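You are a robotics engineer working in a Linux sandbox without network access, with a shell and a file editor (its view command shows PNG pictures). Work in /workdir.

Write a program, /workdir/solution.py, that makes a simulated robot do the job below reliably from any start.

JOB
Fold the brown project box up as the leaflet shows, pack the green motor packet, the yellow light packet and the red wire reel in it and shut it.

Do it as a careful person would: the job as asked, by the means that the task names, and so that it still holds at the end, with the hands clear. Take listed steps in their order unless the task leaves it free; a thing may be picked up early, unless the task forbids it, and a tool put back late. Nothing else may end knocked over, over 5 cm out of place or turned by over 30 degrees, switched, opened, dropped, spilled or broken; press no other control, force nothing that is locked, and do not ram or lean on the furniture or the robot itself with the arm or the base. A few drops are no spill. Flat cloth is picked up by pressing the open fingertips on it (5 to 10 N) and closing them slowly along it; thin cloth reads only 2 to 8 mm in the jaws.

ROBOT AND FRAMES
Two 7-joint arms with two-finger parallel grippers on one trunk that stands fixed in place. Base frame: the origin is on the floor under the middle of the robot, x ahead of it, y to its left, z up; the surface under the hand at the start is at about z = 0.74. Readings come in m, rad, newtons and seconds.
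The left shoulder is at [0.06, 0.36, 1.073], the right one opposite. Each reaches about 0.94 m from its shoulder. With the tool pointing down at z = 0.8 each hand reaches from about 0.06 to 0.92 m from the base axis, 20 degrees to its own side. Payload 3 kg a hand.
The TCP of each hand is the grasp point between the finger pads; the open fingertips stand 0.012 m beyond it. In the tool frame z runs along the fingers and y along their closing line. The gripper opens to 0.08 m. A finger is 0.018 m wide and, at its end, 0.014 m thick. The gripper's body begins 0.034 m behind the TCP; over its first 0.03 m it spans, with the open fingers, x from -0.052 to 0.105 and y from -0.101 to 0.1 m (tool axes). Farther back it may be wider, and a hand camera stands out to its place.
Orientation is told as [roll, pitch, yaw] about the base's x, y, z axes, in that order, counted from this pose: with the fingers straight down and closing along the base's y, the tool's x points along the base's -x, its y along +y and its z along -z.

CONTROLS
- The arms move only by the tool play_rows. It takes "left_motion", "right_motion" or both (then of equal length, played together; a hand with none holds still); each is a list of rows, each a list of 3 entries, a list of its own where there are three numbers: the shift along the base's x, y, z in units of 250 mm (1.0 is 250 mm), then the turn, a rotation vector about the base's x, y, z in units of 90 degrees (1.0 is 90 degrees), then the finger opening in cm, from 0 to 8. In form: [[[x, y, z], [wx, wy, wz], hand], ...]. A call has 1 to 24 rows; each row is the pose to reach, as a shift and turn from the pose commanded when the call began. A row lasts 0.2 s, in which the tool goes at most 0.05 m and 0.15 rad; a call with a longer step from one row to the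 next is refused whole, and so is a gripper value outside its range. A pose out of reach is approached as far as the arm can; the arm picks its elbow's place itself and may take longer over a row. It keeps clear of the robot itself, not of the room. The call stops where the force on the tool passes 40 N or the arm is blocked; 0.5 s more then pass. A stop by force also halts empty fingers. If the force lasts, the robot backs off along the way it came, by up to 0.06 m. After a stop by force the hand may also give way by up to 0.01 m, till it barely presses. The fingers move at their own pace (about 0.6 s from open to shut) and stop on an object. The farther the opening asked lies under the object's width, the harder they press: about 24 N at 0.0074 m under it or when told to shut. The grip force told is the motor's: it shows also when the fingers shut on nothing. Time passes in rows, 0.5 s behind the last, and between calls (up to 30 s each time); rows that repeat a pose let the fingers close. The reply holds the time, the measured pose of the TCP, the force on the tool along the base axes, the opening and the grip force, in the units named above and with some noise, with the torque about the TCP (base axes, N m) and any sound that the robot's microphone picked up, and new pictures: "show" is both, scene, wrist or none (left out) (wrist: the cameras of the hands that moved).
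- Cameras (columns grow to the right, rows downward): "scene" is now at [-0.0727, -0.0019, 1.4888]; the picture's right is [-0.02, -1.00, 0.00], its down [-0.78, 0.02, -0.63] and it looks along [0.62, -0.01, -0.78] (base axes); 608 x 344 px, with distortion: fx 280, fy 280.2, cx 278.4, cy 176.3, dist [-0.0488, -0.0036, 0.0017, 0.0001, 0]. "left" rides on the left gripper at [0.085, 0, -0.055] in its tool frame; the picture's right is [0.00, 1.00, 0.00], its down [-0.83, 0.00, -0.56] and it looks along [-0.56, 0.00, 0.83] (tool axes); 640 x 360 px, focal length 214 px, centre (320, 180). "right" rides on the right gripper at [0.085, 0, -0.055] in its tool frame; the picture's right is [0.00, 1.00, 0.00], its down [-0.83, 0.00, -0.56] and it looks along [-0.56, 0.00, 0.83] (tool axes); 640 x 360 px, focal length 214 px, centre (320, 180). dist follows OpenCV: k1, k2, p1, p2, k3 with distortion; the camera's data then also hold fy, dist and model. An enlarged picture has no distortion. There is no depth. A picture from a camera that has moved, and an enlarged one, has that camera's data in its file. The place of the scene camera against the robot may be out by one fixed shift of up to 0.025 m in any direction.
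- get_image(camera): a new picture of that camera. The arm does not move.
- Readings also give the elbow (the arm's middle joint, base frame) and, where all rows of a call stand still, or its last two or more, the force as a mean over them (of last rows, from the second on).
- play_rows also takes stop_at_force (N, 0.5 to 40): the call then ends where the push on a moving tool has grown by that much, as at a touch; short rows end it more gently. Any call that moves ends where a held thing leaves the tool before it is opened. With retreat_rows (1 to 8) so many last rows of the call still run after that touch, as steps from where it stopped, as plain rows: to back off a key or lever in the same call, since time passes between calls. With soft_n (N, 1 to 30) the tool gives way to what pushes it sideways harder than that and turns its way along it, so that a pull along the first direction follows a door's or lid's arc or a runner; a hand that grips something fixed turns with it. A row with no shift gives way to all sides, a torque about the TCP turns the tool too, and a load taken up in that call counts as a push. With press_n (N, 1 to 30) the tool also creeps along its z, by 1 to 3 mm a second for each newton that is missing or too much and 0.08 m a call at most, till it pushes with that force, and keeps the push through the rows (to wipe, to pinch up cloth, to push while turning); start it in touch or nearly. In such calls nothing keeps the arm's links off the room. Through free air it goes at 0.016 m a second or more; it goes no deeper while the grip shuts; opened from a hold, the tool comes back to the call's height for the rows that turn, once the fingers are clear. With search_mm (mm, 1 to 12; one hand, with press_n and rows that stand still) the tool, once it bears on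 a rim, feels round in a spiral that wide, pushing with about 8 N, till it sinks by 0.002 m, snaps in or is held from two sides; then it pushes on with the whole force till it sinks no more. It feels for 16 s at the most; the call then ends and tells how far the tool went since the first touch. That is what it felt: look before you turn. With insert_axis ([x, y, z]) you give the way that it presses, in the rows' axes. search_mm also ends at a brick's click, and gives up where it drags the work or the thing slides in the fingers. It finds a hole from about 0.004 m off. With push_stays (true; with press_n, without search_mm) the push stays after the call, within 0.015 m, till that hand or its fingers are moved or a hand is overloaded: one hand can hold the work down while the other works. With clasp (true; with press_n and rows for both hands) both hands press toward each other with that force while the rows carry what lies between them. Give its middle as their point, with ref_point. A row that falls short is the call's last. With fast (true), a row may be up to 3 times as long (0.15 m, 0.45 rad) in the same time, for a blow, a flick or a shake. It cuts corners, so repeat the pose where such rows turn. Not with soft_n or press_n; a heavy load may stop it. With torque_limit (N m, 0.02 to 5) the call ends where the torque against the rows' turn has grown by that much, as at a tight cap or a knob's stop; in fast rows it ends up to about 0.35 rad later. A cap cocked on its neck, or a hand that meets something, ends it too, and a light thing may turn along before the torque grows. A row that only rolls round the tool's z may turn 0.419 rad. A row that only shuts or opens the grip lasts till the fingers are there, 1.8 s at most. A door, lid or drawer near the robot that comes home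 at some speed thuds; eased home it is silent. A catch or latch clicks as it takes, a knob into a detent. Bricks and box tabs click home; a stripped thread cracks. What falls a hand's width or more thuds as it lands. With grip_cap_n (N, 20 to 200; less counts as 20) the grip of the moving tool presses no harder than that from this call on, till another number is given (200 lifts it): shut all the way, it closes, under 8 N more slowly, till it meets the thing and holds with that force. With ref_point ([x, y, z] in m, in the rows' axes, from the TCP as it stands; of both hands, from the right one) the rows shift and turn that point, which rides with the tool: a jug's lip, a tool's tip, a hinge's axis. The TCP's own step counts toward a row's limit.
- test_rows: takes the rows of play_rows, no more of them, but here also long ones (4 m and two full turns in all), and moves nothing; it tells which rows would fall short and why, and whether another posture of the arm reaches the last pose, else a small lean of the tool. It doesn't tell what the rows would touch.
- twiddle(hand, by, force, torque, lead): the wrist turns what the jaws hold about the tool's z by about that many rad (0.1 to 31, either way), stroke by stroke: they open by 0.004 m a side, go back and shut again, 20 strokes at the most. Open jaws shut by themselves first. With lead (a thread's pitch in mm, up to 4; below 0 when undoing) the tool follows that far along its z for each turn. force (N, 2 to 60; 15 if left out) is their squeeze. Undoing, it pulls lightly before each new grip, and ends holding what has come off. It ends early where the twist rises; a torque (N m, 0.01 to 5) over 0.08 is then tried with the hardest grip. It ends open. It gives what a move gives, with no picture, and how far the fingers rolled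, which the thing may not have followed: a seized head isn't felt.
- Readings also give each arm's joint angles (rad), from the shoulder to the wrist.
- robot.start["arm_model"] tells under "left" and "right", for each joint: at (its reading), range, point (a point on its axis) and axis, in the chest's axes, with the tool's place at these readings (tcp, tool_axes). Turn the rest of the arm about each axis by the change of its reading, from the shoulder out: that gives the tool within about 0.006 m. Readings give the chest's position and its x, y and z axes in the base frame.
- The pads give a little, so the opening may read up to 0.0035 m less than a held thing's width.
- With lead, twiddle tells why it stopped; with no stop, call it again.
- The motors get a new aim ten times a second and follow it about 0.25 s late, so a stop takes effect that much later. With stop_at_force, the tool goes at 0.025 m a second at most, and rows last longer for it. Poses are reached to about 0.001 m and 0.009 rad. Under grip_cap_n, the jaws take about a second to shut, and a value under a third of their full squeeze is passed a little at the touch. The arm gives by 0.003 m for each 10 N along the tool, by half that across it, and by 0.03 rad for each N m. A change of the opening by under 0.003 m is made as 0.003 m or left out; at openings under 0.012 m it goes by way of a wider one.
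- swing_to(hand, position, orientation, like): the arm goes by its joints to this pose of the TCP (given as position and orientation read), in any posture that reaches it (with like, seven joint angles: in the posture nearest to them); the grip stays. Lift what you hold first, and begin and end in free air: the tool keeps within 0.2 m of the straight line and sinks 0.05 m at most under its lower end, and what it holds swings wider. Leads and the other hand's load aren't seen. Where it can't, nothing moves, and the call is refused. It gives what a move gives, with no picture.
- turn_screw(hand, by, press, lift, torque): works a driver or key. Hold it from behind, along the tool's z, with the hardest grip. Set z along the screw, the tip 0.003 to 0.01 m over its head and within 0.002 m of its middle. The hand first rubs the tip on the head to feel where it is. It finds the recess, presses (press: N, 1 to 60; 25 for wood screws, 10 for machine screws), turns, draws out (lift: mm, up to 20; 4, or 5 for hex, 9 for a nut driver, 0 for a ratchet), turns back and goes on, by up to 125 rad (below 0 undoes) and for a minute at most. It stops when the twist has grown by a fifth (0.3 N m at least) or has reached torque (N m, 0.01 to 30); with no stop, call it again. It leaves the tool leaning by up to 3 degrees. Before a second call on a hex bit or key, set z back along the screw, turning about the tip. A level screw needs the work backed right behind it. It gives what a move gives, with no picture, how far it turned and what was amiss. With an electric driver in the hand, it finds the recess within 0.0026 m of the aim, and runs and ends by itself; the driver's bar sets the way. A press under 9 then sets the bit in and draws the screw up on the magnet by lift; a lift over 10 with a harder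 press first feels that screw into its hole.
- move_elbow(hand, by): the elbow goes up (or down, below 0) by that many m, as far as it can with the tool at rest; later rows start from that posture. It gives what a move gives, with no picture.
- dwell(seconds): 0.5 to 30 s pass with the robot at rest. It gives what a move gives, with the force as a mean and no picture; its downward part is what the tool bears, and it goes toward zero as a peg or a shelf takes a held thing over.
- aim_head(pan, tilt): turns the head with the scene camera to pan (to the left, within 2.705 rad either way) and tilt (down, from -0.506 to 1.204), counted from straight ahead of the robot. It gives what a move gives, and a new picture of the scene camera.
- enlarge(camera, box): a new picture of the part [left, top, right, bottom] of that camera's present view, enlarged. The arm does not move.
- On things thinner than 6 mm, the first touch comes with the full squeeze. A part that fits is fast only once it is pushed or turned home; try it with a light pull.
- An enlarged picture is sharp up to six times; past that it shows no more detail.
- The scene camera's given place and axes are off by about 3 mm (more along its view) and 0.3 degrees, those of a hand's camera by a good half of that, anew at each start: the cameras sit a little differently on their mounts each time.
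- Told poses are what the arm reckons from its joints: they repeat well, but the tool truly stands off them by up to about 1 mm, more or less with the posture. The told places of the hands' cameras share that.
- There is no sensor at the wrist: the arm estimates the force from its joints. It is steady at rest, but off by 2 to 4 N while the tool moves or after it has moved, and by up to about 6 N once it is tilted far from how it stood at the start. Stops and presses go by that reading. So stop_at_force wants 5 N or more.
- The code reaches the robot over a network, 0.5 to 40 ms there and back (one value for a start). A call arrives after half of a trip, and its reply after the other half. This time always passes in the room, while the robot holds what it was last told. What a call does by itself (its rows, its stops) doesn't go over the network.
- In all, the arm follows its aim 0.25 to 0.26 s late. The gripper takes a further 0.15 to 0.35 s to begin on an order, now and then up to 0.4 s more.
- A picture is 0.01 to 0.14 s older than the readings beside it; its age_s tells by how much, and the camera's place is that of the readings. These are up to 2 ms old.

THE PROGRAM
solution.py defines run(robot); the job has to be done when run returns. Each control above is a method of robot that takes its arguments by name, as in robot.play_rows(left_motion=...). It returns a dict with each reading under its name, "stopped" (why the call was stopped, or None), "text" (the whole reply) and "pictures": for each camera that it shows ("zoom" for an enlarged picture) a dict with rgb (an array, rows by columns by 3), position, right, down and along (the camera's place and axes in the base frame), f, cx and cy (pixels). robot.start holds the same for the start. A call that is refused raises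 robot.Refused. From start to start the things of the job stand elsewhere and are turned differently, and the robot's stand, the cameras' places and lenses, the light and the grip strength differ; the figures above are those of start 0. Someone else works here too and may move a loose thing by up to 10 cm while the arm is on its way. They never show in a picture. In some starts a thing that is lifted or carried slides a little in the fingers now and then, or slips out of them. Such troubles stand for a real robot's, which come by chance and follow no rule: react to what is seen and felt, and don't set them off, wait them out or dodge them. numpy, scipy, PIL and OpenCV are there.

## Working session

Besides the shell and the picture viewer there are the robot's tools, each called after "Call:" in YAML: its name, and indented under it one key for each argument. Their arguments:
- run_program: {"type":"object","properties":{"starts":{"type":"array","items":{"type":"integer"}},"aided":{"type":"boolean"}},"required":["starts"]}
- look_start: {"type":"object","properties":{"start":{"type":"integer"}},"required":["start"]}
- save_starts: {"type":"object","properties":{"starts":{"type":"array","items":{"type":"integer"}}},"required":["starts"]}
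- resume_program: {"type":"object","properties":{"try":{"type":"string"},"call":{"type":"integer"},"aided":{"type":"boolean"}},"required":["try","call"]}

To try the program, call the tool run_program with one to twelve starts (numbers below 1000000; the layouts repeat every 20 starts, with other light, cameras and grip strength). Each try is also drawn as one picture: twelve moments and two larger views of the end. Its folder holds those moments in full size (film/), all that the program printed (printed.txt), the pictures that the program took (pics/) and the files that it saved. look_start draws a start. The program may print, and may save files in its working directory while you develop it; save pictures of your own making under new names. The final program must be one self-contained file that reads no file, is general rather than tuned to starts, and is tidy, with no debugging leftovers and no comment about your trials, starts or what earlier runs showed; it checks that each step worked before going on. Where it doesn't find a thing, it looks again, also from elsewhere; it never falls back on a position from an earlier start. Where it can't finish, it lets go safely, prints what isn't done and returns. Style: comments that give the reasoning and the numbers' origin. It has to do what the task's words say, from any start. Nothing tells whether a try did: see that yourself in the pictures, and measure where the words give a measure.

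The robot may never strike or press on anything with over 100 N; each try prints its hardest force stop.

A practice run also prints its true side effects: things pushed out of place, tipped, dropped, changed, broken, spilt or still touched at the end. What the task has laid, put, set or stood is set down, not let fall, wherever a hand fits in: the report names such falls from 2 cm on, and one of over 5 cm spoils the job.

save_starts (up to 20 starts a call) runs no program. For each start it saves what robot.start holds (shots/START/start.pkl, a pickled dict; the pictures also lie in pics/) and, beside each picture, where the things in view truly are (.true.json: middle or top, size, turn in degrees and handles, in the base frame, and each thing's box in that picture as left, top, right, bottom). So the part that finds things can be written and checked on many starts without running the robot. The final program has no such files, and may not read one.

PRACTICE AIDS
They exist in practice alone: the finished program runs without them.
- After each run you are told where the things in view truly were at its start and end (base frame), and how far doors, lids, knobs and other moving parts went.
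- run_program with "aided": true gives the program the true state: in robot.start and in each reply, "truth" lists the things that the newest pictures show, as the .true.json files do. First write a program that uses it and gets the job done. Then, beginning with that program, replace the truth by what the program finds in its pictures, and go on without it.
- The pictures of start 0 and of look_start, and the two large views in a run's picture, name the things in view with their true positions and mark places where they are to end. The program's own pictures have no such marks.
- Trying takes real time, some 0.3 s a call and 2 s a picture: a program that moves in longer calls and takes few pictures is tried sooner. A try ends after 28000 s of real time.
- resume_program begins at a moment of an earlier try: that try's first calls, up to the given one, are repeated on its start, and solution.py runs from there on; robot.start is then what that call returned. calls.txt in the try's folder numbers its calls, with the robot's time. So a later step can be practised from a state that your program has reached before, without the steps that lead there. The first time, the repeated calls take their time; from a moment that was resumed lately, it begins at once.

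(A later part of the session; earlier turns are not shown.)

View /workdir/pics/m.png

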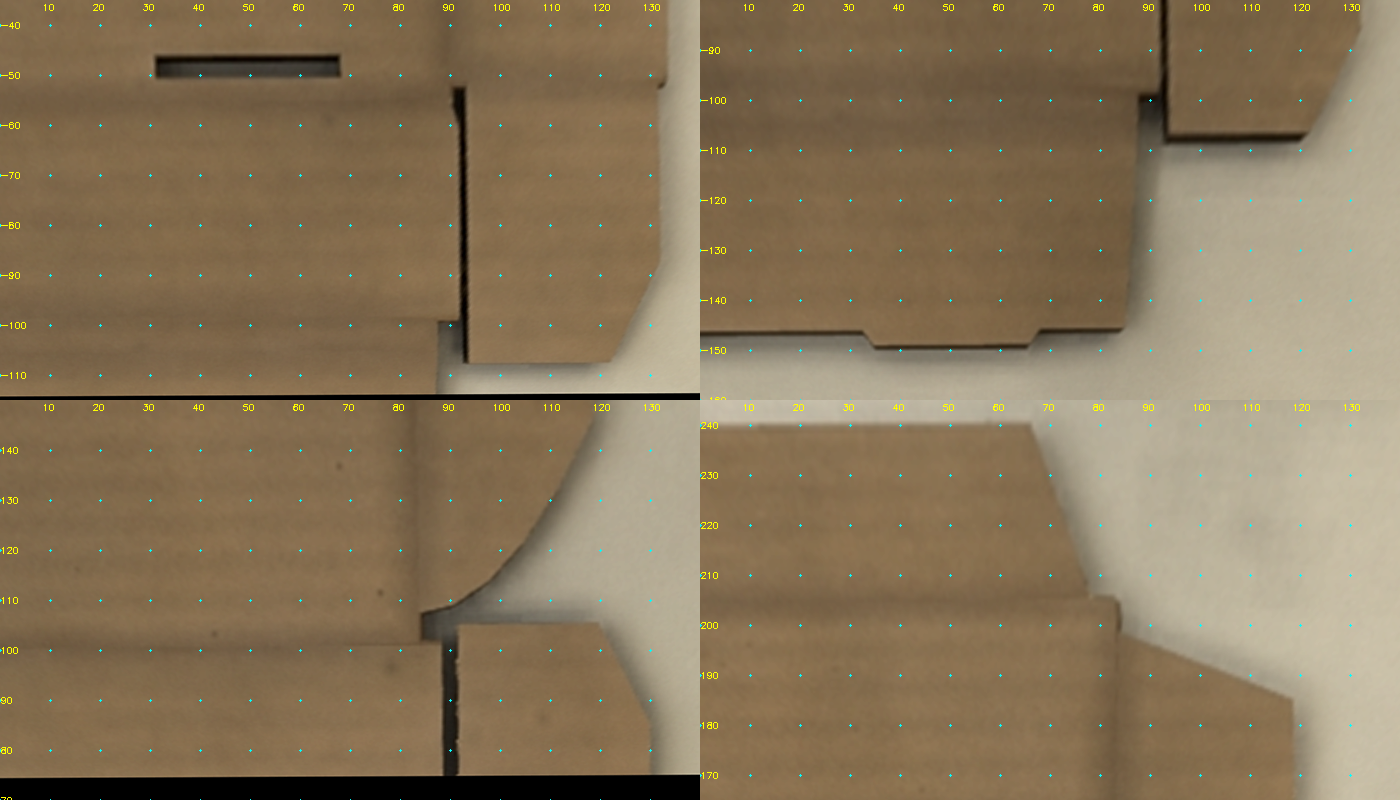

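```bash
cd /workdir; ls; ls dev; wc -l dev/*.py
```

```text
dev
pics
runs
shots
solution.py
start0
core.py
dry.py
e1.py
e2.py
e3.py
e4.py
e5.py
e6.py
e7.py
e8.py
lib0.py
lib1.py
mk
mont.py
rect.py
steps.py
t1.py
t2.py
t3.py
  126 dev/core.py
   76 dev/dry.py
   27 dev/e1.py
   16 dev/e2.py
   19 dev/e3.py
   16 dev/e4.py
   20 dev/e5.py
   21 dev/e6.py
   16 dev/e7.py
   24 dev/e8.py
   89 dev/lib0.py
   93 dev/lib1.py
   16 dev/mont.py
   14 dev/rect.py
   98 dev/steps.py
   12 dev/t1.py
   14 dev/t2.py
    7 dev/t3.py
  704 total
```

```bash
cd /workdir; cat dev/core.py; cat dev/mk
```

```text
import numpy as np
from collections import namedtuple
from scipy.spatial.transform import Rotation as Rot
from PIL import Image
np.set_printoptions(precision=1, suppress=True, linewidth=200)
DOWN = np.diag([-1., 1., -1.])
TIP, HW, TH = 12.0, 8.7, 13.7
Pose = namedtuple('Pose', 'p R o')          # fingertip middle (mm), tool axes, opening (mm)
def rx(d): return Rot.from_euler('x', d, degrees=True).as_matrix()
def ry(d): return Rot.from_euler('y', d, degrees=True).as_matrix()
def rz(d): return Rot.from_euler('z', d, degrees=True).as_matrix()
def rv(R): return Rot.from_matrix(R).as_rotvec()
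def mv(v): return Rot.from_rotvec(v).as_matrix()
def sind(a): return np.sin(np.radians(a))
def cosd(a): return np.cos(np.radians(a))
def wrap(a, mid=0.0): return (a - mid + 180) % 360 - 180 + mid
def moved(q, x=0, y=0, z=0, o=None): return Pose(q.p + [x, y, z], q.R, q.o if o is None else o)
class Quit(Exception): pass
class Frame:
    def __init__(s, x, y, z, yaw): s.c = np.array([x, y, z], float); s.yaw = yaw; s.B = rz(yaw)
    def point(s, x, y, z=0): return s.c + s.B @ np.array([x, y, z], float)
    def local(s, p): return s.B.T @ (np.array(p) - s.c)
    def pose(s, x, y, z, yaw, o=0, lx=0, ly=0, ref=(0, 0)):
        L = s.B @ rx(-ly) @ ry(lx)
        return Pose(s.point(x, y, z) - L @ [ref[0], ref[1], 0], L @ rz(yaw) @ DOWN, o)
def heading(hand, R):
    z = -R[:, 2]; w = np.cross(z, [0, 0, 1]); n = np.linalg.norm(w)
    U = mv(w / n * np.arctan2(n, z[2])) if n > 1e-9 else np.eye(3)
    x = -(U @ R)[:, 0]
    return wrap(np.degrees(np.arctan2(x[1], x[0])), -80 if hand == 'left' else 80), U.T
class Rig:
    strict = True
    def __init__(s, robot):
        s.robot = robot; s.last = robot.start; s.n = 0; s.truth = {}; s.seen = []
        s.cmd = {h: s.pose(h) for h in ('left', 'right')}
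        for h in s.cmd:
            o = s.cmd[h].o; s.cmd[h] = s.cmd[h]._replace(o=0 if o < 2 else 80 if o > 78 else o)
        s.note(robot.start)
    def note(s, r):
        for t in r.get('truth', []) or []: s.truth[t['name'].replace('brown project box', 'box')] = t
        s.seen = [t['name'].replace('brown project box', 'box') for t in r.get('truth', []) or []]
    def pose(s, h):
        R = Rot.from_euler('xyz', s.last[h + '_orientation']).as_matrix() @ DOWN
        return Pose(np.array(s.last[h + '_position']) * 1000 + TIP * R[:, 2], R, s.last[h + '_opening'] * 1000)
    def force(s, h): return np.array(s.last[h + '_contact_force'])
    def sync(s, h): s.cmd[h] = s.pose(h)._replace(o=s.cmd[h].o)
    def go(s, left=None, right=None, step=40, turn=0.13, **kw):
        ways = {h: (w if isinstance(w, list) else [w]) for h, w in (('left', left), ('right', right)) if w is not None}
        tcp = lambda q: q.p - TIP * q.R[:, 2]
        cur = {h: s.cmd[h] for h in ways}; rows = {h: [] for h in ways}
        for i in range(max(len(w) for w in ways.values())):
            nxt = {h: w[min(i, len(w) - 1)] for h, w in ways.items()}
            W = {h: rv(nxt[h].R @ cur[h].R.T) for h in ways}
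            k = max(1, int(np.ceil(max(max(np.linalg.norm(nxt[h].p - cur[h].p) / step, np.linalg.norm(W[h]) / turn) for h in ways) - 1e-6)))
            for h in ways:
                rows[h] += [Pose(cur[h].p + (nxt[h].p - cur[h].p) * j / k, mv(W[h] * j / k) @ cur[h].R, nxt[h].o) for j in range(1, k + 1)]
            cur = nxt
        a = -24; lost = 0
        while a + 24 < len(next(iter(rows.values()))):
            a += 24
            args = {h + '_motion': [[((tcp(q) - tcp(s.cmd[h])) / 250).tolist(), (rv(q.R @ s.cmd[h].R.T) / (np.pi / 2)).tolist(), float(np.clip(q.o / 10, 0, 8))] for q in rows[h][a:a + 24]] for h in rows}
            s.last = r = s.robot.play_rows(**args, **kw); s.note(r); s.n += 1
            for h in rows: s.cmd[h] = rows[h][a:a + 24][-1]
            if 'click' in r['text']: print('CLICK')
            if not r['stopped'] and 'press_n' not in kw:
                for h in rows:
                    e = np.linalg.norm(s.pose(h).p - s.cmd[h].p)
                    if e > 14: print('SHORT', h, round(e), [l[:200] for l in r['text'].split('\n')[:2]], r[h + '_joint angles']); raise Quit()
            if r['stopped'] and 'left the tool' in r['stopped'] and lost < 4:
                print('lost'); lost += 1; a += int(r['stopped'].split('row ')[1].split()[0]) - 1 - 24
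                for h in rows: s.sync(h)
            elif r['stopped']:
                print('STOP', r['stopped'][:130])
                for h in rows: s.sync(h)
                if 'stop_at_force' not in kw and s.strict: raise Quit()
                return r
        return r
    def way(s, hand, q, high):
        a = s.cmd[hand]; (ya, La), (yb, Lb) = heading(hand, a.R), heading(hand, q.R)
        A = a.p.copy(); A[2] = max(A[2], high); B = q.p.copy(); B[2] = max(B[2], high)
        w = rv(Lb @ La.T)
        return [Pose(A, a.R, a.o)] + [Pose(A + (B - A) * t, mv(w * t) @ La @ rz(ya + (yb - ya) * t) @ DOWN, q.o) for t in (1 / 3, 2 / 3, 1)] + [q]
    def travel(s, high, **to): return s.go(**{h: s.way(h, q, high) for h, q in to.items()})
    def press(s, hand, n=22):
        s.go(**{hand: [s.cmd[hand]] * 6}, press_n=7, insert_axis=[0, 0, -1]); s.sync(hand)
        if n > 7: s.go(**{hand: [s.cmd[hand]] * 6}, press_n=n, push_stays=True, insert_axis=[0, 0, -1]); s.sync(hand)
    def wait(s, t): s.last = s.robot.dwell(seconds=t); s.note(s.last); s.n += 1
    def zoom(s, name, pt, half=250, cam='scene'):
        if not hasattr(s, 'scene'):
            pics = s.robot.start.get('pictures') or {}
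            if 'scene' not in pics:
                r = s.robot.get_image(camera='scene'); pics = r['pictures']; s.note(r); s.n += 1
            s.scene = pics['scene']
        c = s.scene
        d = np.array(pt) / 1000 - c['position']; z = d @ c['along']
        u = c['cx'] + c['f'] * d @ c['right'] / z; v = c['cy'] + c['f'] * d @ c['down'] / z
        w = c['f'] * half / 1000 / z; hh = w * 346 / 608
        r = s.robot.enlarge(camera=cam, box=[int(u - w), int(v - hh), int(u + w), int(v + hh)]); s.n += 1
        s.note(r)
        if name: Image.fromarray(r['pictures']['zoom']['rgb']).save(name + '.png')
        return r
    def shot(s, name, cam):
        r = s.robot.get_image(camera=cam); s.note(r); s.n += 1
        Image.fromarray(r['pictures'][cam]['rgb']).save(name + '.png')
    def box(s):
        if 'DRY' in globals() and hasattr(s, 'F'): return s.F
        if 'box' not in s.truth: s.note(s.robot.get_image(camera='scene')); s.n += 1
        b = s.truth['box']; s.F = Frame(b['centre'][0] * 1000, b['centre'][1] * 1000, 740, b['yaw'])
        return s.F
    def trace(s, hand, poses, names, tags=None):
        if 'DRY' in globals(): return s.go(**{hand: poses})
        for i, q in enumerate(poses):
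            s.go(**{hand: q}); I = lambda v: ','.join('%d' % round(x) for x in v)
            b = s.truth['box']
            print(' ', tags[i] if tags else i, I(s.F.local(s.pose(hand).p)), '|', ' '.join('%.0f' % s.truth['box ' + n]['now'] if 'box ' + n in s.seen else '-' for n in names), '| F', I(s.F.B.T @ s.force(hand)), 't%g' % b['tilt'] if b['tilt'] else '')
    def rep(s, tag):
        b = s.truth['box']; F = s.F
        ab = lambda n: ''.join(w[0].upper() if w not in ('lid',) else 'Li' for w in n.split()[1:])
        I = lambda v: ','.join('%d' % round(x) for x in v)
        print(tag, '#%d' % s.n, 'box', I(F.local(np.array(b['centre']) * 1000)), 'y%g t%g' % (b['yaw'], b['tilt']), ' '.join('%s=%.0f' % (ab(n), s.truth[n]['now']) for n in sorted(s.truth) if 'now' in s.truth[n] and abs(s.truth[n]['now']) > 1.5 and n in s.seen),
              *['| %s %s o%.0f F %s' % (h[0], I(F.local(s.pose(h).p)), s.pose(h).o, I(F.B.T @ s.force(h))) for h in ('left', 'right')])
def run(robot):
    g = Rig(robot); g.box()
    try: main(g)
    except Quit:
        g.zoom('zq', g.F.point(0, 40, 30)); g.rep('quit')
#!/bin/sh
cd /workdir/dev; cat core.py steps.py $1.py > ../solution.py; [ "$2" = n ] || python3 dry.py $2
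```

```bash
cd /workdir; cat dev/steps.py; echo ------; cat dev/t1.py; echo -----; cat dev/t2.py; echo -----; cat dev/t3.py
```

```text
CX = {'left': -90, 'right': 90}     # closing line along X, camera away from the other hand
def rest(hand, F): return F.pose(-40, 330 if hand == 'left' else -290, 200, CX[hand], 80)
def item(g, name):
    t = g.truth[name]; return np.array(t['centre']) * 1000, t['yaw'], np.array(t['size']) * 1000
def carry(g, hand, name, to, yaw):
    c, a, size = item(g, name); T = Frame(0, 0, 740, 0)
    a = wrap(2 * a, 2 * yaw) / 2 if size[0] > size[1] + 5 else yaw
    q = T.pose(c[0], c[1], 5, a, 70)
    g.go(**{hand: g.way(hand, q, 740 + 80) + [q]})
    g.go(**{hand: [q._replace(o=size[1] - 7)]})
    g.travel(740 + 50, **{hand: T.pose(to[0], to[1], 8, yaw, size[1] - 7)})
    g.go(**{hand: [T.pose(to[0], to[1], 5, yaw, size[1] - 7)] * 2 + [T.pose(to[0], to[1], 5, yaw, 70)] * 4 + [T.pose(to[0], to[1], 80, yaw, 70)]})
def hold(g, hand, x, y, lean=0, o=80, n=22, high=90, yaw=None):
    q = g.F.pose(x, y, 3 + HW * abs(sind(lean)), CX[hand] if yaw is None else yaw, o, ly=lean)
    g.go(**{hand: [moved(g.cmd[hand], z=z) for z in (2, 5, 10)] + [moved(g.cmd[hand], z=20)]})
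    if np.linalg.norm(g.pose(hand).p - g.cmd[hand].p) > 2: print('resync'); g.sync(hand)
    g.go(**{hand: g.way(hand, moved(q, z=10), 740 + high) + [moved(q, z=z) for z in (4, 2, 0, -2, -4, -6, -7)]})
    for k in range(3):
        f = g.force(hand)[2]
        if 'DRY' in globals() or abs(f - n) < 3: break
        print('hold', f); g.go(**{hand: [moved(g.cmd[hand], z=np.clip((f - n) / 3, -3, 3))] * 2})
    anchor(g, hand)
ITEMS = {'green motor packet': 'left', 'yellow light packet': 'left', 'red wire reel': 'right'}
def park(g, W):
    mid = W.point(0, 44)[:2]
    for name, hand in ITEMS.items():
        c = item(g, name)[0][:2]
        if np.linalg.norm(c - mid) > 265: continue
        others = [item(g, n)[0][:2] for n in ITEMS if n != name]
        S = [mid + [x, y] for x in range(-100, 151, 10) for y in range(-330, 331, 10) if np.hypot(x, y) > 275 and all(np.linalg.norm(mid + [x, y] - o) > 95 for o in others)]
        to = min(S, key=lambda p: np.linalg.norm(p - c))
        carry(g, hand, name, to, CX[hand] / 90 * 0)
        g.truth[name]['centre'] = [to[0] / 1000, to[1] / 1000, 0.75]
def slide(g, to):
    F = g.F; turn = wrap(to.yaw - F.yaw); k = 1 if turn > 0 else -1
    def at(t, x, z):
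        G = Frame(*(F.c + (to.c - F.c) * (1 - (1 - t) ** 2)), F.yaw + turn * t)
        return {h: G.pose(s * (x + TH), 25 + 10 * w, z, CX[h], ly=12 * w, ref=(0, HW * w)) for h, s, w in (('left', -k, 1), ('right', k, -1))}
    g.go(**{h: g.way(h, q, 740 + 90) + [moved(q, z=-5)] for h, q in at(0, 143, 8).items()})
    g.go(**{h: [at(0, x, z)[h] for x, z in ((139, 1), (135, 0.3), (132, 0.3), (130, 0.3), (128, 0.3))] for h in CX}); g.rep('squeezed')
    n = int(np.ceil(max(abs(turn) / 7, np.linalg.norm(to.c - F.c) / 12, 2)))
    W = [at(0, 128, 2), at(0, 128, 4)] + [at(t, 128, 4) for t in np.arange(1, n + 1) / n] + [at(1, 128, 4), at(1, 128, 2), at(1, 128, 1)]
    g.go(**{h: [w[h] for w in W] for h in CX}); g.rep('turned')
    g.go(**{h: [at(1, 132, 1)[h], at(1, 138, 2)[h], at(1, 138, 70)[h], moved(at(1, 138, 90)[h], y=-CX[h] * 1.0)] for h in CX}); g.F = to
    g.travel(830, left=to.pose(0, 200, 90, -90, 80), right=to.pose(0, -160, 90, 90, 0))
def polar(a, r, n=1.5): return r * cosd(a) + n * sind(a), 1.5 + r * sind(a) - n * cosd(a)
def lift_way(L, d, top=40):
    A = np.array([a for a in (3, 7, 12, 18, 25, 32, 40, 48, 56) if a <= top])
    return [((L - d) * cosd(a), (L - d / 2) * sind(a)) for a in A]
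def follow(g):
    if 'DRY' not in globals(): return g.box()
    # the blank goes with the hand that holds it
    hand, q0, F0 = g.anchor; q = g.pose(hand); a = np.degrees(rv(q.R @ q0.R.T)[2])
    c = q.p + rz(a) @ (F0.c - q0.p); g.F = Frame(c[0], c[1], F0.c[2], F0.yaw + a)
def anchor(g, hand): g.anchor = (hand, g.pose(hand), g.F)
def side(g, s, y=15, lean=15, d=6, last=165):
    P = lambda u, z: g.F.pose(s * (89 + u), y, z, 90, 0, ly=-lean, ref=(-s * TH, -HW))
    L = 42
    g.go(right=g.way('right', P(L + 8, 6), 740 + 62) + [P(L + 7, 2.5), P(L + 5, 0.7), P(L + 2, 0.2), P(L, 0.2), P(L - 2, 0.2), P(L - 4, 0.2), P(L - d, 0.2)]); follow(g)
    g.go(right=[P(*w) for w in lift_way(L, d - 1) + [(L + 1, 23), (L + 5, 12), (L + 4, 4), (L + 2, 2)]]); follow(g)
    g.go(right=[P(L - 3, 2), P(L - 6, 3)] + [P(L * cosd(a) - 4, L * sind(a) - 9) for a in (25, 37, 50, 62)] + [P(8, 31)] + [P(*polar(a, 32)) for a in (95, 110, 125, 138, 148, 154, 160, last)]); g.wait(12); g.rep('over')
    g.go(right=[P(*polar(a, 32)) for a in (120, 95)] + [P(25, 34), P(35, 60)]); g.rep('back'); follow(g)
def ear(g, s, w=-1, hand='right', pinch=15, z=7, r=40):
    # the outer finger goes round the ear's hinge, low down
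    def P(a, out=0, o=20):
        e, n = np.array([-sind(a), w * cosd(a)]), np.array([cosd(a), w * sind(a)])
        x, y = np.array([91, 53 * w]) + r * e + (1.5 + out + TH / 2 * abs(cosd(a)) + HW * abs(sind(a))) * n
        return g.F.pose(s * (x - TH / 2 - o / 2), y, z, CX[hand], o)
    Q = lambda x, y, z, o: g.F.pose(s * (x + o / 2), w * y, z, CX[hand], o)
    first = [P(0, out=30, o=50), P(0, out=12, o=50), P(0, o=50), P(15, o=44), P(30, o=36), P(45, o=28)] + [P(a) for a in (60, 78, 96, 114, 128)]
    g.go(**{hand: g.way(hand, first[0], 740 + 62) + first[1:]})
    g.go(**{hand: [P(100), Q(30, 75, 12, 20), Q(35, 102, 20, 40), Q(58, 104, 24, 56), Q(58, 85, 24, 56), Q(58, 65, 24, 56), Q(56, 45, 24, 56), Q(60, 26, 24, 50), Q(66, 25, 24, 36), Q(70, 25, 24, 20), Q(70, 25, 24, 20)]}); g.wait(6); g.rep('pinch')
    g.go(**{hand: [Q(60, 28, 24, 30), Q(50, 45, 24, 41), Q(48, 70, 24, 46), Q(48, 70, 60, 46)]}); g.rep('free')
FR = ['front wall', 'wall top', 'inner wall', 'left front ear', 'left side', 'right side']
def curl(fw, beta, r):
    d = lambda a: np.array([-cosd(a), sind(a)])
    return np.array([-56.6, 1.5]) + 43 * d(fw) + 6.9 * d(fw + .56 * beta) + r * d(fw + beta) + 1.5 * d(fw + beta - 90)
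def front_up(g, d=5):
    P = lambda u, z, roll=0: g.F.pose(0, -56.6 - u, z, 0, 0, ly=-roll, ref=(0, TH))
    L = 88.4
    g.go(right=g.way('right', P(L + 8, 6), 740 + 70) + [P(L + 7, 2.5), P(L + 5, 0.7), P(L + 2, 0.2), P(L, 0.2), P(L - 2, 0.2), P(L - 4, 0.2), P(L - d, 0.2)]); follow(g)
    g.go(right=[P((L - 5 + min(a, 15) / 8) * cosd(a), (L - 4) * sind(a), max(0, a - 15) / 2) for a in (2, 4, 7, 11, 15, 20, 26, 32, 39)]); g.wait(4)
    g.go(right=[P(L - 4, 45, 10), P(L + 8, 35, 6), P(L + 8, 8), P(L + 4, 2)])
    A = ((5, 81), (12, 80), (20, 79), (30, 77), (42, 74), (54, 71), (66, 68), (78, 66), (90, 64))
    g.go(right=[P(L - 3, 1.5), P(L - 6, 2)] + [P(R * cosd(a), R * sind(a), min(a / 1.5, 12 + a / 4)) for a, R in A]); g.wait(6); g.rep('up')
    g.go(right=[P(45, 60, 28), P(80, 55, 20)]); g.rep('off'); follow(g)
def front_roll(g, o=40, r=29):
    P = lambda y, z, roll=0, ref=TH: g.F.pose(0, y, z, 0, o, ly=-roll, ref=(0, o / 2 + ref))
    g.go(right=[P(*curl(a, b, r), 22) for a, b in ((30, 10), (45, 12), (60, 14), (72, 16), (82, 20))])
    g.trace('right', [P(*curl(a, b, r), 22) for a, b in ((88, 30), (90, 45), (90, 58))], FR)
    A = ((-27, 59, 22), (-24, 54, 22), (-23, 49, 22), (-23, 44, 22), (-24, 39, 22), (-26, 34, 22))
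    g.trace('right', [P(*a, 0) for a in A], FR, A)
    g.zoom('b1', g.F.point(0, -20, 30), 150)
    g.go(left=[moved(g.cmd['left'], z=z) for z in (1.5, 3, 6, 10)] + [moved(g.cmd['left'], y=40, z=60), moved(g.cmd['left'], y=120, z=90)]); g.rep('unheld')
    Q = lambda o, z, roll=0: g.F.pose(0, -58.1, z - o * sind(roll), 0, o, ly=-roll, ref=(0, -o / 2))
    A = ((32, 29, 12), (29, 23, 3), (24, 17, 0), (16, 14, 0), (12, 14, 0), (6, 14, 0), (6, 14, 0))
    g.trace('right', [Q(*a) for a in A], FR, A)
    g.go(right=[g.F.pose(0, -53, 14, 0, 40)] * 4 + [g.F.pose(0, -53, 80, 0, 40), g.F.pose(0, -153, 120, 0, 40)]); g.rep('free')
------
def main(g):
    m = g.F.point(0, 44)
    W = Frame(m[0] - 60, m[1] - 44, 740, 0)
    park(g, W)
    slide(g, W)
    g.zoom('a0', W.point(0, 40)); g.box(); g.rep('slid')
    hold(g, 'left', 0, 112, lean=22)
    g.zoom('a1', W.point(0, 40)); g.box(); g.rep('held')
    side(g, 1)
    side(g, -1)
    ear(g, 1)
    g.zoom('a2', W.point(0, 40)); g.rep('ear')
-----
def main(g):
    if 'DRY' in globals():
        hold(g, 'left', 0, 112, lean=22)
    anchor(g, 'left')
    side(g, 1); side(g, -1)
    ear(g, -1); follow(g); ear(g, 1); follow(g)
    g.go(right=g.way('right', g.F.pose(0, -160, 70, 0), 810))
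    hold(g, 'left', 0, 30, lean=17, high=50)
    g.box(); anchor(g, 'left'); g.rep('held')
    front_up(g)
    hold(g, 'left', 0, 82, lean=28, high=25); g.box(); anchor(g, 'left'); g.rep('held')
    g.zoom('a1', g.F.point(0, -20, 30), 150)
    front_roll(g)
    g.zoom('b2', g.F.point(0, -20, 30), 150); g.rep('end')
-----
def main(g):
    g.travel(900, right=g.F.pose(47, -85, 55, 90, 80, ly=0), left=g.F.pose(0, 300, 160, -90, 80))
    g.shot('w0', 'right')
    for i, (x, y, z) in enumerate(((47, -40, 30), (-47, -40, 30), (47, -120, 30), (85, -60, 40), (85, 60, 40), (85, 150, 40), (60, 210, 40), (0, 40, 220))):
        g.travel(780, right=g.F.pose(x, y + 20, z, 90, 80))
        g.shot('w%d' % (i + 1), 'right')
    g.rep('end')
```

```bash
cd /workdir; cat dev/dry.py; cat dev/mont.py dev/rect.py; ls runs | tail -8; ls runs/040_start0 runs/040_start0/pics; cat runs/040_start0/printed.txt | tail -30; cat runs/042_start0/printed.txt | tail -30
```

```text
# offline run of solution.py with a perfect robot: prints the least gap between the hands and the least height of hand body/camera
import sys, json, glob, pickle, numpy as np
from scipy.spatial import cKDTree
from scipy.spatial.transform import Rotation as Rot
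DOWN=np.diag([-1.,1,-1])
def boxpts(x0,x1,y0,y1,w0,w1,d=7):
    g=[np.linspace(a,b,max(2,int((b-a)/d)+1)) for a,b in((x0,x1),(y0,y1),(w0,w1))]
    P=np.array(np.meshgrid(*g,indexing='ij')).reshape(3,-1).T
    k=np.zeros(len(P),bool)
    for i in range(3): k|=(P[:,i]==g[i][0])|(P[:,i]==g[i][-1])
    return P[k]
def cyl(r,w0,w1): return np.array([[r*np.cos(a),r*np.sin(a),w] for a in np.linspace(0,6.28,36) for w in np.arange(w0,w1+1,10)])
BODY=np.vstack([boxpts(-20,20,-102,102,46,70),boxpts(-29,29,-102,102,70,110),boxpts(-52,-29,-13,13,57,93),cyl(44,120,170),cyl(50,180,290)]+
   [[[x,y,w] for x,w in((77,75),(96,68),(110,81),(90,94),(93,80),(60,100),(45,105)) for y in(-14,0,14)]])
def hand(o):
    f=np.vstack([boxpts(-8.7,8.7,o/2,o/2+14,0,18),boxpts(-9,9,o/2+5,o/2+20,18,30),boxpts(-10.5,10.5,o/2+5,o/2+26,30,46)])
    return np.vstack([f,f*[1,-1,1]])
def fk(m,q):
    R=np.eye(3); t=np.zeros(3); P=[]; A=[]
    for p,a,d in zip(np.array(m['point']),np.array(m['axis']),np.array(q)-m['at']):
        P.append(R@p+t); A.append(R@a); Q=Rot.from_rotvec(a*d).as_matrix(); t=t+R@(p-Q@p); R=R@Q
    z=np.array([0,0,1.073])
    return R@m['tcp']+t+z,R@np.array(m['tool_axes']).T,np.array(P)+z,np.array(A)
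def ik(m,q,p,R):
    lo,hi=np.array(m['range']).T
    for it in range(12):
        p1,R1,P,A=fk(m,q); e=np.r_[p-p1,Rot.from_matrix(R@R1.T).as_rotvec()]
        if np.abs(e).max()<2e-4: break
        J=np.vstack([np.cross(A,p1-P).T,A.T]); Ji=J.T@np.linalg.inv(J@J.T+1e-5*np.eye(6)); q=np.clip(q+Ji@e+(it==0)*(np.eye(7)-Ji@J)@np.array([0,0,-.3*q[2],0,0,0,0]),lo,hi)
    return q,np.abs(e).max(),min((q-lo).min(),(hi-q).min()),int(np.argmin(np.minimum(q-lo,hi-q)))+1
def caps(m,q,h):
    _,_,P,A=fk(m,q); P=P*1000; s=A[5]*(1 if h=='right' else -1); W=P[5]; f=(W-P[3])/np.linalg.norm(W-P[3]); C=[]
    for a,b,r in((W+85*s,W+85*s-130*f,42),(W+50*s,W-20*s,52),(P[3],W-200*f,65),(W-200*f,W+85*s-130*f,45)):
        C+=[np.r_[a+(b-a)*t,r] for t in np.linspace(0,1,6)]
    return np.array(C)
class Dry:
    class Refused(Exception): pass
    def __init__(s,start,box=None):
        s.start=pickle.load(open(f'/workdir/shots/{start}/start.pkl','rb')); T={}
        for f in glob.glob(f'/workdir/shots/{start}/pics/*.true.json'):
            for t in json.load(open(f))['things']: T[t['name']]=t
        if box: T['brown project box'].update(centre=[box[0],box[1],.741],yaw=box[2])
        s.start['truth']=list(T.values()); s.r=dict(s.start); s.r.update(stopped=None,text=''); s.n=0; s.t=0
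        s.st={h:[np.array(s.start[h+'_position']),Rot.from_euler('xyz',s.start[h+'_orientation']).as_matrix()@DOWN,80] for h in('left','right')}
        s.m=s.start['arm_model']; s.q={h:np.array(s.m[h]['at']) for h in s.m}
    def pts(s,h,q):
        p,R,o=q; T=lambda P:p*1000+(np.c_[P[:,:2],12-P[:,2]])@R.T
        return T(BODY),T(hand(o))
    def play_rows(s,left_motion=None,right_motion=None,**kw):
        M={h:m for h,m in(('left',left_motion),('right',right_motion)) if m}; q0={h:list(s.st[h]) for h in s.st}; s.n+=1
        tip=(999,0); gap=(999,0); low=999; ag=(999,0); lim=(9,'')
        for i in range(len(next(iter(M.values())))):
            for h,m in M.items():
                q=[q0[h][0]+np.array(m[i][0])*.25,Rot.from_rotvec(np.array(m[i][1])*np.pi/2).as_matrix()@q0[h][1],m[i][2]*10]
                if not kw.get('fast') and np.linalg.norm(q[0]-s.st[h][0])>.0501: print('  !! long row',s.n)
                s.st[h]=q; s.q[h],e,mg,j=ik(s.m[h],s.q[h],q[0],q[1]); lim=min(lim,(mg-(e>.002),h+str(j)))
            A,B=s.pts('left',s.st['left']),s.pts('right',s.st['right'])
            d=cKDTree(np.vstack(A)).query(np.vstack(B),distance_upper_bound=60)[0].min(); gap=min(gap,(d,i)); low=min(low,A[0][:,2].min()-740,B[0][:,2].min()-740)
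            tip=min(tip,(float(min(A[1][:,2].min(),B[1][:,2].min())-740),i))
            CA,CB=caps(s.m['left'],s.q['left'],'left'),caps(s.m['right'],s.q['right'],'right')
            d=min((np.linalg.norm(CA[:,None,:3]-CB[None,:,:3],axis=2)-CA[:,3:]-CB[:,3]).min(),(cKDTree(B[0]).query(CA[:,:3])[0]-CA[:,3]).min(),(cKDTree(A[0]).query(CB[:,:3])[0]-CB[:,3]).min()); ag=min(ag,(d,i))
            s.t+=.2
        s.t+=.5
        if tip[0]<-.3: print('[!!%d tip %.1f r%d]'%(s.n,*tip),end=' ')
        if gap[0]<30 or low<20 or ag[0]<0 or lim[0]<.1: gap=(float(gap[0]),gap[1]); ag=(float(ag[0]),ag[1]); low=float(low); lim=(float(lim[0]),lim[1]); print('[!%d'%s.n+(' gap %.0f r%d'%gap)*(gap[0]<30)+(' arms %.0f r%d'%ag)*(ag[0]<0)+(' low %.0f'%low)*(low<20)+(' lim %.2f %s'%lim)*(lim[0]<.1)+']',end=' ')
        for h in s.st:
            s.r[h+'_position']=s.st[h][0]; s.r[h+'_orientation']=Rot.from_matrix(s.st[h][1]@DOWN).as_euler('xyz'); s.r[h+'_opening']=s.st[h][2]/1000
        return dict(s.r)
    def get_image(s,camera): s.n+=1; return dict(s.r)
    def enlarge(s,**k): s.n+=1; r=dict(s.r); r['pictures']={'zoom':s.start['pictures']['scene']}; return r
    def dwell(s,**k): return dict(s.r)
if __name__=='__main__':
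    import os; os.chdir('/tmp'); ns={'DRY':True}; exec(open('/workdir/solution.py').read(),ns)
    d=Dry(0,(float(os.environ.get('BX',.5)),float(os.environ.get('BY',-.04)),float(os.environ.get('BA',0))))
    if '-v' not in sys.argv: ns['Rig'].rep=lambda s,t:print(t,s.n,end='; ')
    ns['run'](d); print('\ntime %.0f'%d.t)
import sys, glob, os
from PIL import Image, ImageDraw
# usage: mont.py run_number cols [scale] names...   (names may be globs; default: all pngs saved by program)
run=sorted(glob.glob(f'/workdir/runs/{int(sys.argv[1]):03d}_*'))[-1]
cols=int(sys.argv[2]); sc=float(sys.argv[3])
fs=[]
for n in sys.argv[4:] or ['*']:
    fs+=[f for f in sorted(glob.glob(f'{run}/{n}.png')) if not f.endswith('film.png')]
ims=[Image.open(f).convert('RGB') for f in fs]
W,H=int(ims[0].size[0]*sc),int(ims[0].size[1]*sc)
rows=(len(ims)+cols-1)//cols
o=Image.new('RGB',(cols*W,rows*H))
for i,(m,f) in enumerate(zip(ims,fs)):
    m=m.resize((W,H),Image.LANCZOS).point(lambda v:int(255*(v/255)**0.8)); ImageDraw.Draw(m).text((4,4),os.path.basename(f)[:-4],fill=(255,255,0))
    o.paste(m,((i%cols)*W,(i//cols)*H))
o.save('/workdir/pics/m.png'); print(run,len(ims),o.size)
import json, glob, numpy as np, cv2
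def load(f):
    c=json.load(open(f[:-3]+'json')); c['rgb']=cv2.imread(f); return c
def rect(c,org,yaw,x0,x1,y0,y1,z,sc):
    X,Y=np.meshgrid(np.arange(x0,x1,1/sc),np.arange(y1,y0,-1/sc)); a=np.radians(yaw)
    P=np.stack([org[0]+X*np.cos(a)-Y*np.sin(a),org[1]+X*np.sin(a)+Y*np.cos(a),X*0+z],-1)/1000-c['position']
    d=P@c['along']; u=c['cx']+c['f']*(P@c['right'])/d; v=c['cy']+c['f']*(P@c['down'])/d
    im=cv2.remap(c['rgb'],(u-.5).astype('f4'),(v-.5).astype('f4'),cv2.INTER_CUBIC)
    im=np.clip(im*1.5,0,255).astype('u1')
    for x in range(int(np.ceil(x0/10))*10,x1,10):
        cv2.putText(im,str(x),(int((x-x0)*sc)-8,10),0,.3,(0,255,255))
        for y in range(int(np.ceil(y0/10))*10,y1,10):
            cv2.circle(im,(int((x-x0)*sc),int((y1-y)*sc)),1,(255,255,0),-1); cv2.putText(im,str(y),(0,int((y1-y)*sc)+3),0,.3,(0,255,255))
    return im
036_start0
037_start0
038_start0
039_start0
040_start0
041_start0
042_start0
043_start0
runs/040_start0:
b1.png
calls.txt
film
film.png
pics
printed.txt
solution.py
zq.png

runs/040_start0/pics:
095_scene.json
095_scene.png
096_zoom.json
096_zoom.png
099_zoom.json
099_zoom.png
resync
hold 5.7
hold 8.0
hold 12.3
held #5 box 0,0,1 y2 t0 LBE=-13 LFE=91 LS=89 RBE=-12 RFE=91 RS=88 | l 3,30,5 o80 F -7,3,17 | r 2,-160,70 o0 F -1,1,1
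up #11 box 0,1,1 y2 t0 FW=86 IW=4 LBE=-13 LFE=91 LS=89 RBE=-12 RFE=91 RS=88 WT=13 | l 4,31,5 o80 F -3,4,16 | r 0,-68,57 o0 F 3,-2,2
off #12 box 1,0,1 y2 t0 FW=48 LBE=-13 LFE=91 LS=89 RBE=-12 RFE=91 RS=88 WT=8 | l 4,30,5 o80 F -3,4,16 | r 1,-149,50 o0 F 0,0,1
hold 6.5
hold 9.0
hold 14.2
held #17 box 0,0,1 y2 t0 FW=47 LBE=-13 RBE=-12 RFE=91 RS=88 WT=8 | l 2,82,7 o80 F -6,2,19 | r 1,-149,50 o0 F 1,1,2
  0 1,-76,65 | 91 16 6 91 - - | F 2,-2,2 
  1 1,-66,60 | 91 28 12 93 - - | F -1,-2,3 
  2 1,-61,55 | 91 40 12 94 - 88 | F -1,-3,2 
  (-27, 59, 22) 1,-47,52 | 91 56 10 98 88 88 | F 1,-3,4 t1
  (-24, 54, 22) 1,-43,49 | 91 64 10 98 88 88 | F 0,-3,4 
  (-23, 49, 22) 1,-41,43 | 91 73 10 98 88 88 | F 1,-1,3 
  (-23, 44, 22) 1,-41,39 | 91 81 10 98 88 88 | F 1,-1,5 
  (-24, 39, 22) 1,-41,34 | 91 87 12 97 89 89 | F 3,0,5 
  (-26, 34, 22) 1,-43,28 | 90 98 12 94 90 90 | F 3,2,6 
unheld #30 box -1,-1,1 y2 t0 FW=90 IW=12 LFE=92 LS=90 RFE=92 RS=90 WT=98 | l 5,203,89 o80 F -1,1,0 | r 1,-44,28 o40 F 2,2,7
STOP stopped in row 2 (right hand): the held thing left the tool; the commanded pose is now the measured one
quit #32 box -1,0,1 y2 t0 FW=91 IW=21 LFE=92 LS=91 RFE=92 RS=91 WT=98 | l 5,202,89 o80 F 0,1,0 | r 1,-41,28 o33 F 1,2,5
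  (40, 29, 16) 0,-39,24 | 91 99 20 92 91 91 | F 1,1,6 
  (40, 23, 9) 0,-38,20 | 91 99 27 92 91 91 | F 1,3,5 
  (37, 17, 3) 0,-40,16 | 91 98 36 91 91 91 | F -1,2,4 
  (36, 10, 0) 1,-41,10 | 91 98 40 91 91 91 | F 0,0,6 
  (32, 6, 0) 0,-43,5 | 90 98 46 90 91 91 | F -1,0,4 
lost
  (26, 6, 0) 0,-45,6 | 88 89 66 90 90 90 | F -1,1,0 
  (21, 7, 0) 0,-47,8 | 88 90 70 90 90 90 | F -2,1,1 t1
  (16, 8, 0) -1,-50,8 | 88 81 85 90 90 90 | F 0,1,1 t2
  (12, 9, 0) -1,-52,8 | 89 73 100 90 90 90 | F 2,1,2 t2
  (6, 10, 0) -1,-55,10 | 90 71 109 90 90 90 | F -1,1,2 
  (6, 10, 0) -1,-55,10 | 90 71 109 90 90 90 | F -1,1,2 
  (2, 8, 0) -1,-57,8 | 90 71 109 90 90 90 | F -1,2,2 
  (2, 6, 0) -1,-56,6 | 90 71 109 90 90 90 | F 0,1,2 
pinched #14 box -1,-3,2 y2 t0 FW=90 IW=109 LFE=90 LS=90 RBE=-12 RFE=90 RS=90 WT=71 | l 7,203,89 o80 F -1,0,-1 | r -1,-56,6 o9 F 0,1,2
open #15 box -1,2,2 y2 t0 FW=55 IW=61 LFE=89 LS=89 RBE=-12 RFE=88 RS=89 WT=57 | l 7,203,89 o80 F -1,0,-1 | r 0,-53,8 o40 F -2,0,0
free #16 box 0,-100,70 y1 t18 FW=48 IW=54 LBE=-13 LFE=89 LS=89 RBE=-12 RFE=88 RS=88 WT=50 | l 7,203,89 o80 F -1,1,-3 | r -1,-153,120 o40 F -1,2,1
end #18 box 0,-100,70 y1 t18 FW=48 IW=54 LBE=-13 LFE=89 LS=89 RBE=-12 RFE=88 RS=88 WT=50 | l 7,203,89 o80 F -1,1,-3 | r -1,-153,120 o40 F -1,2,1
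```

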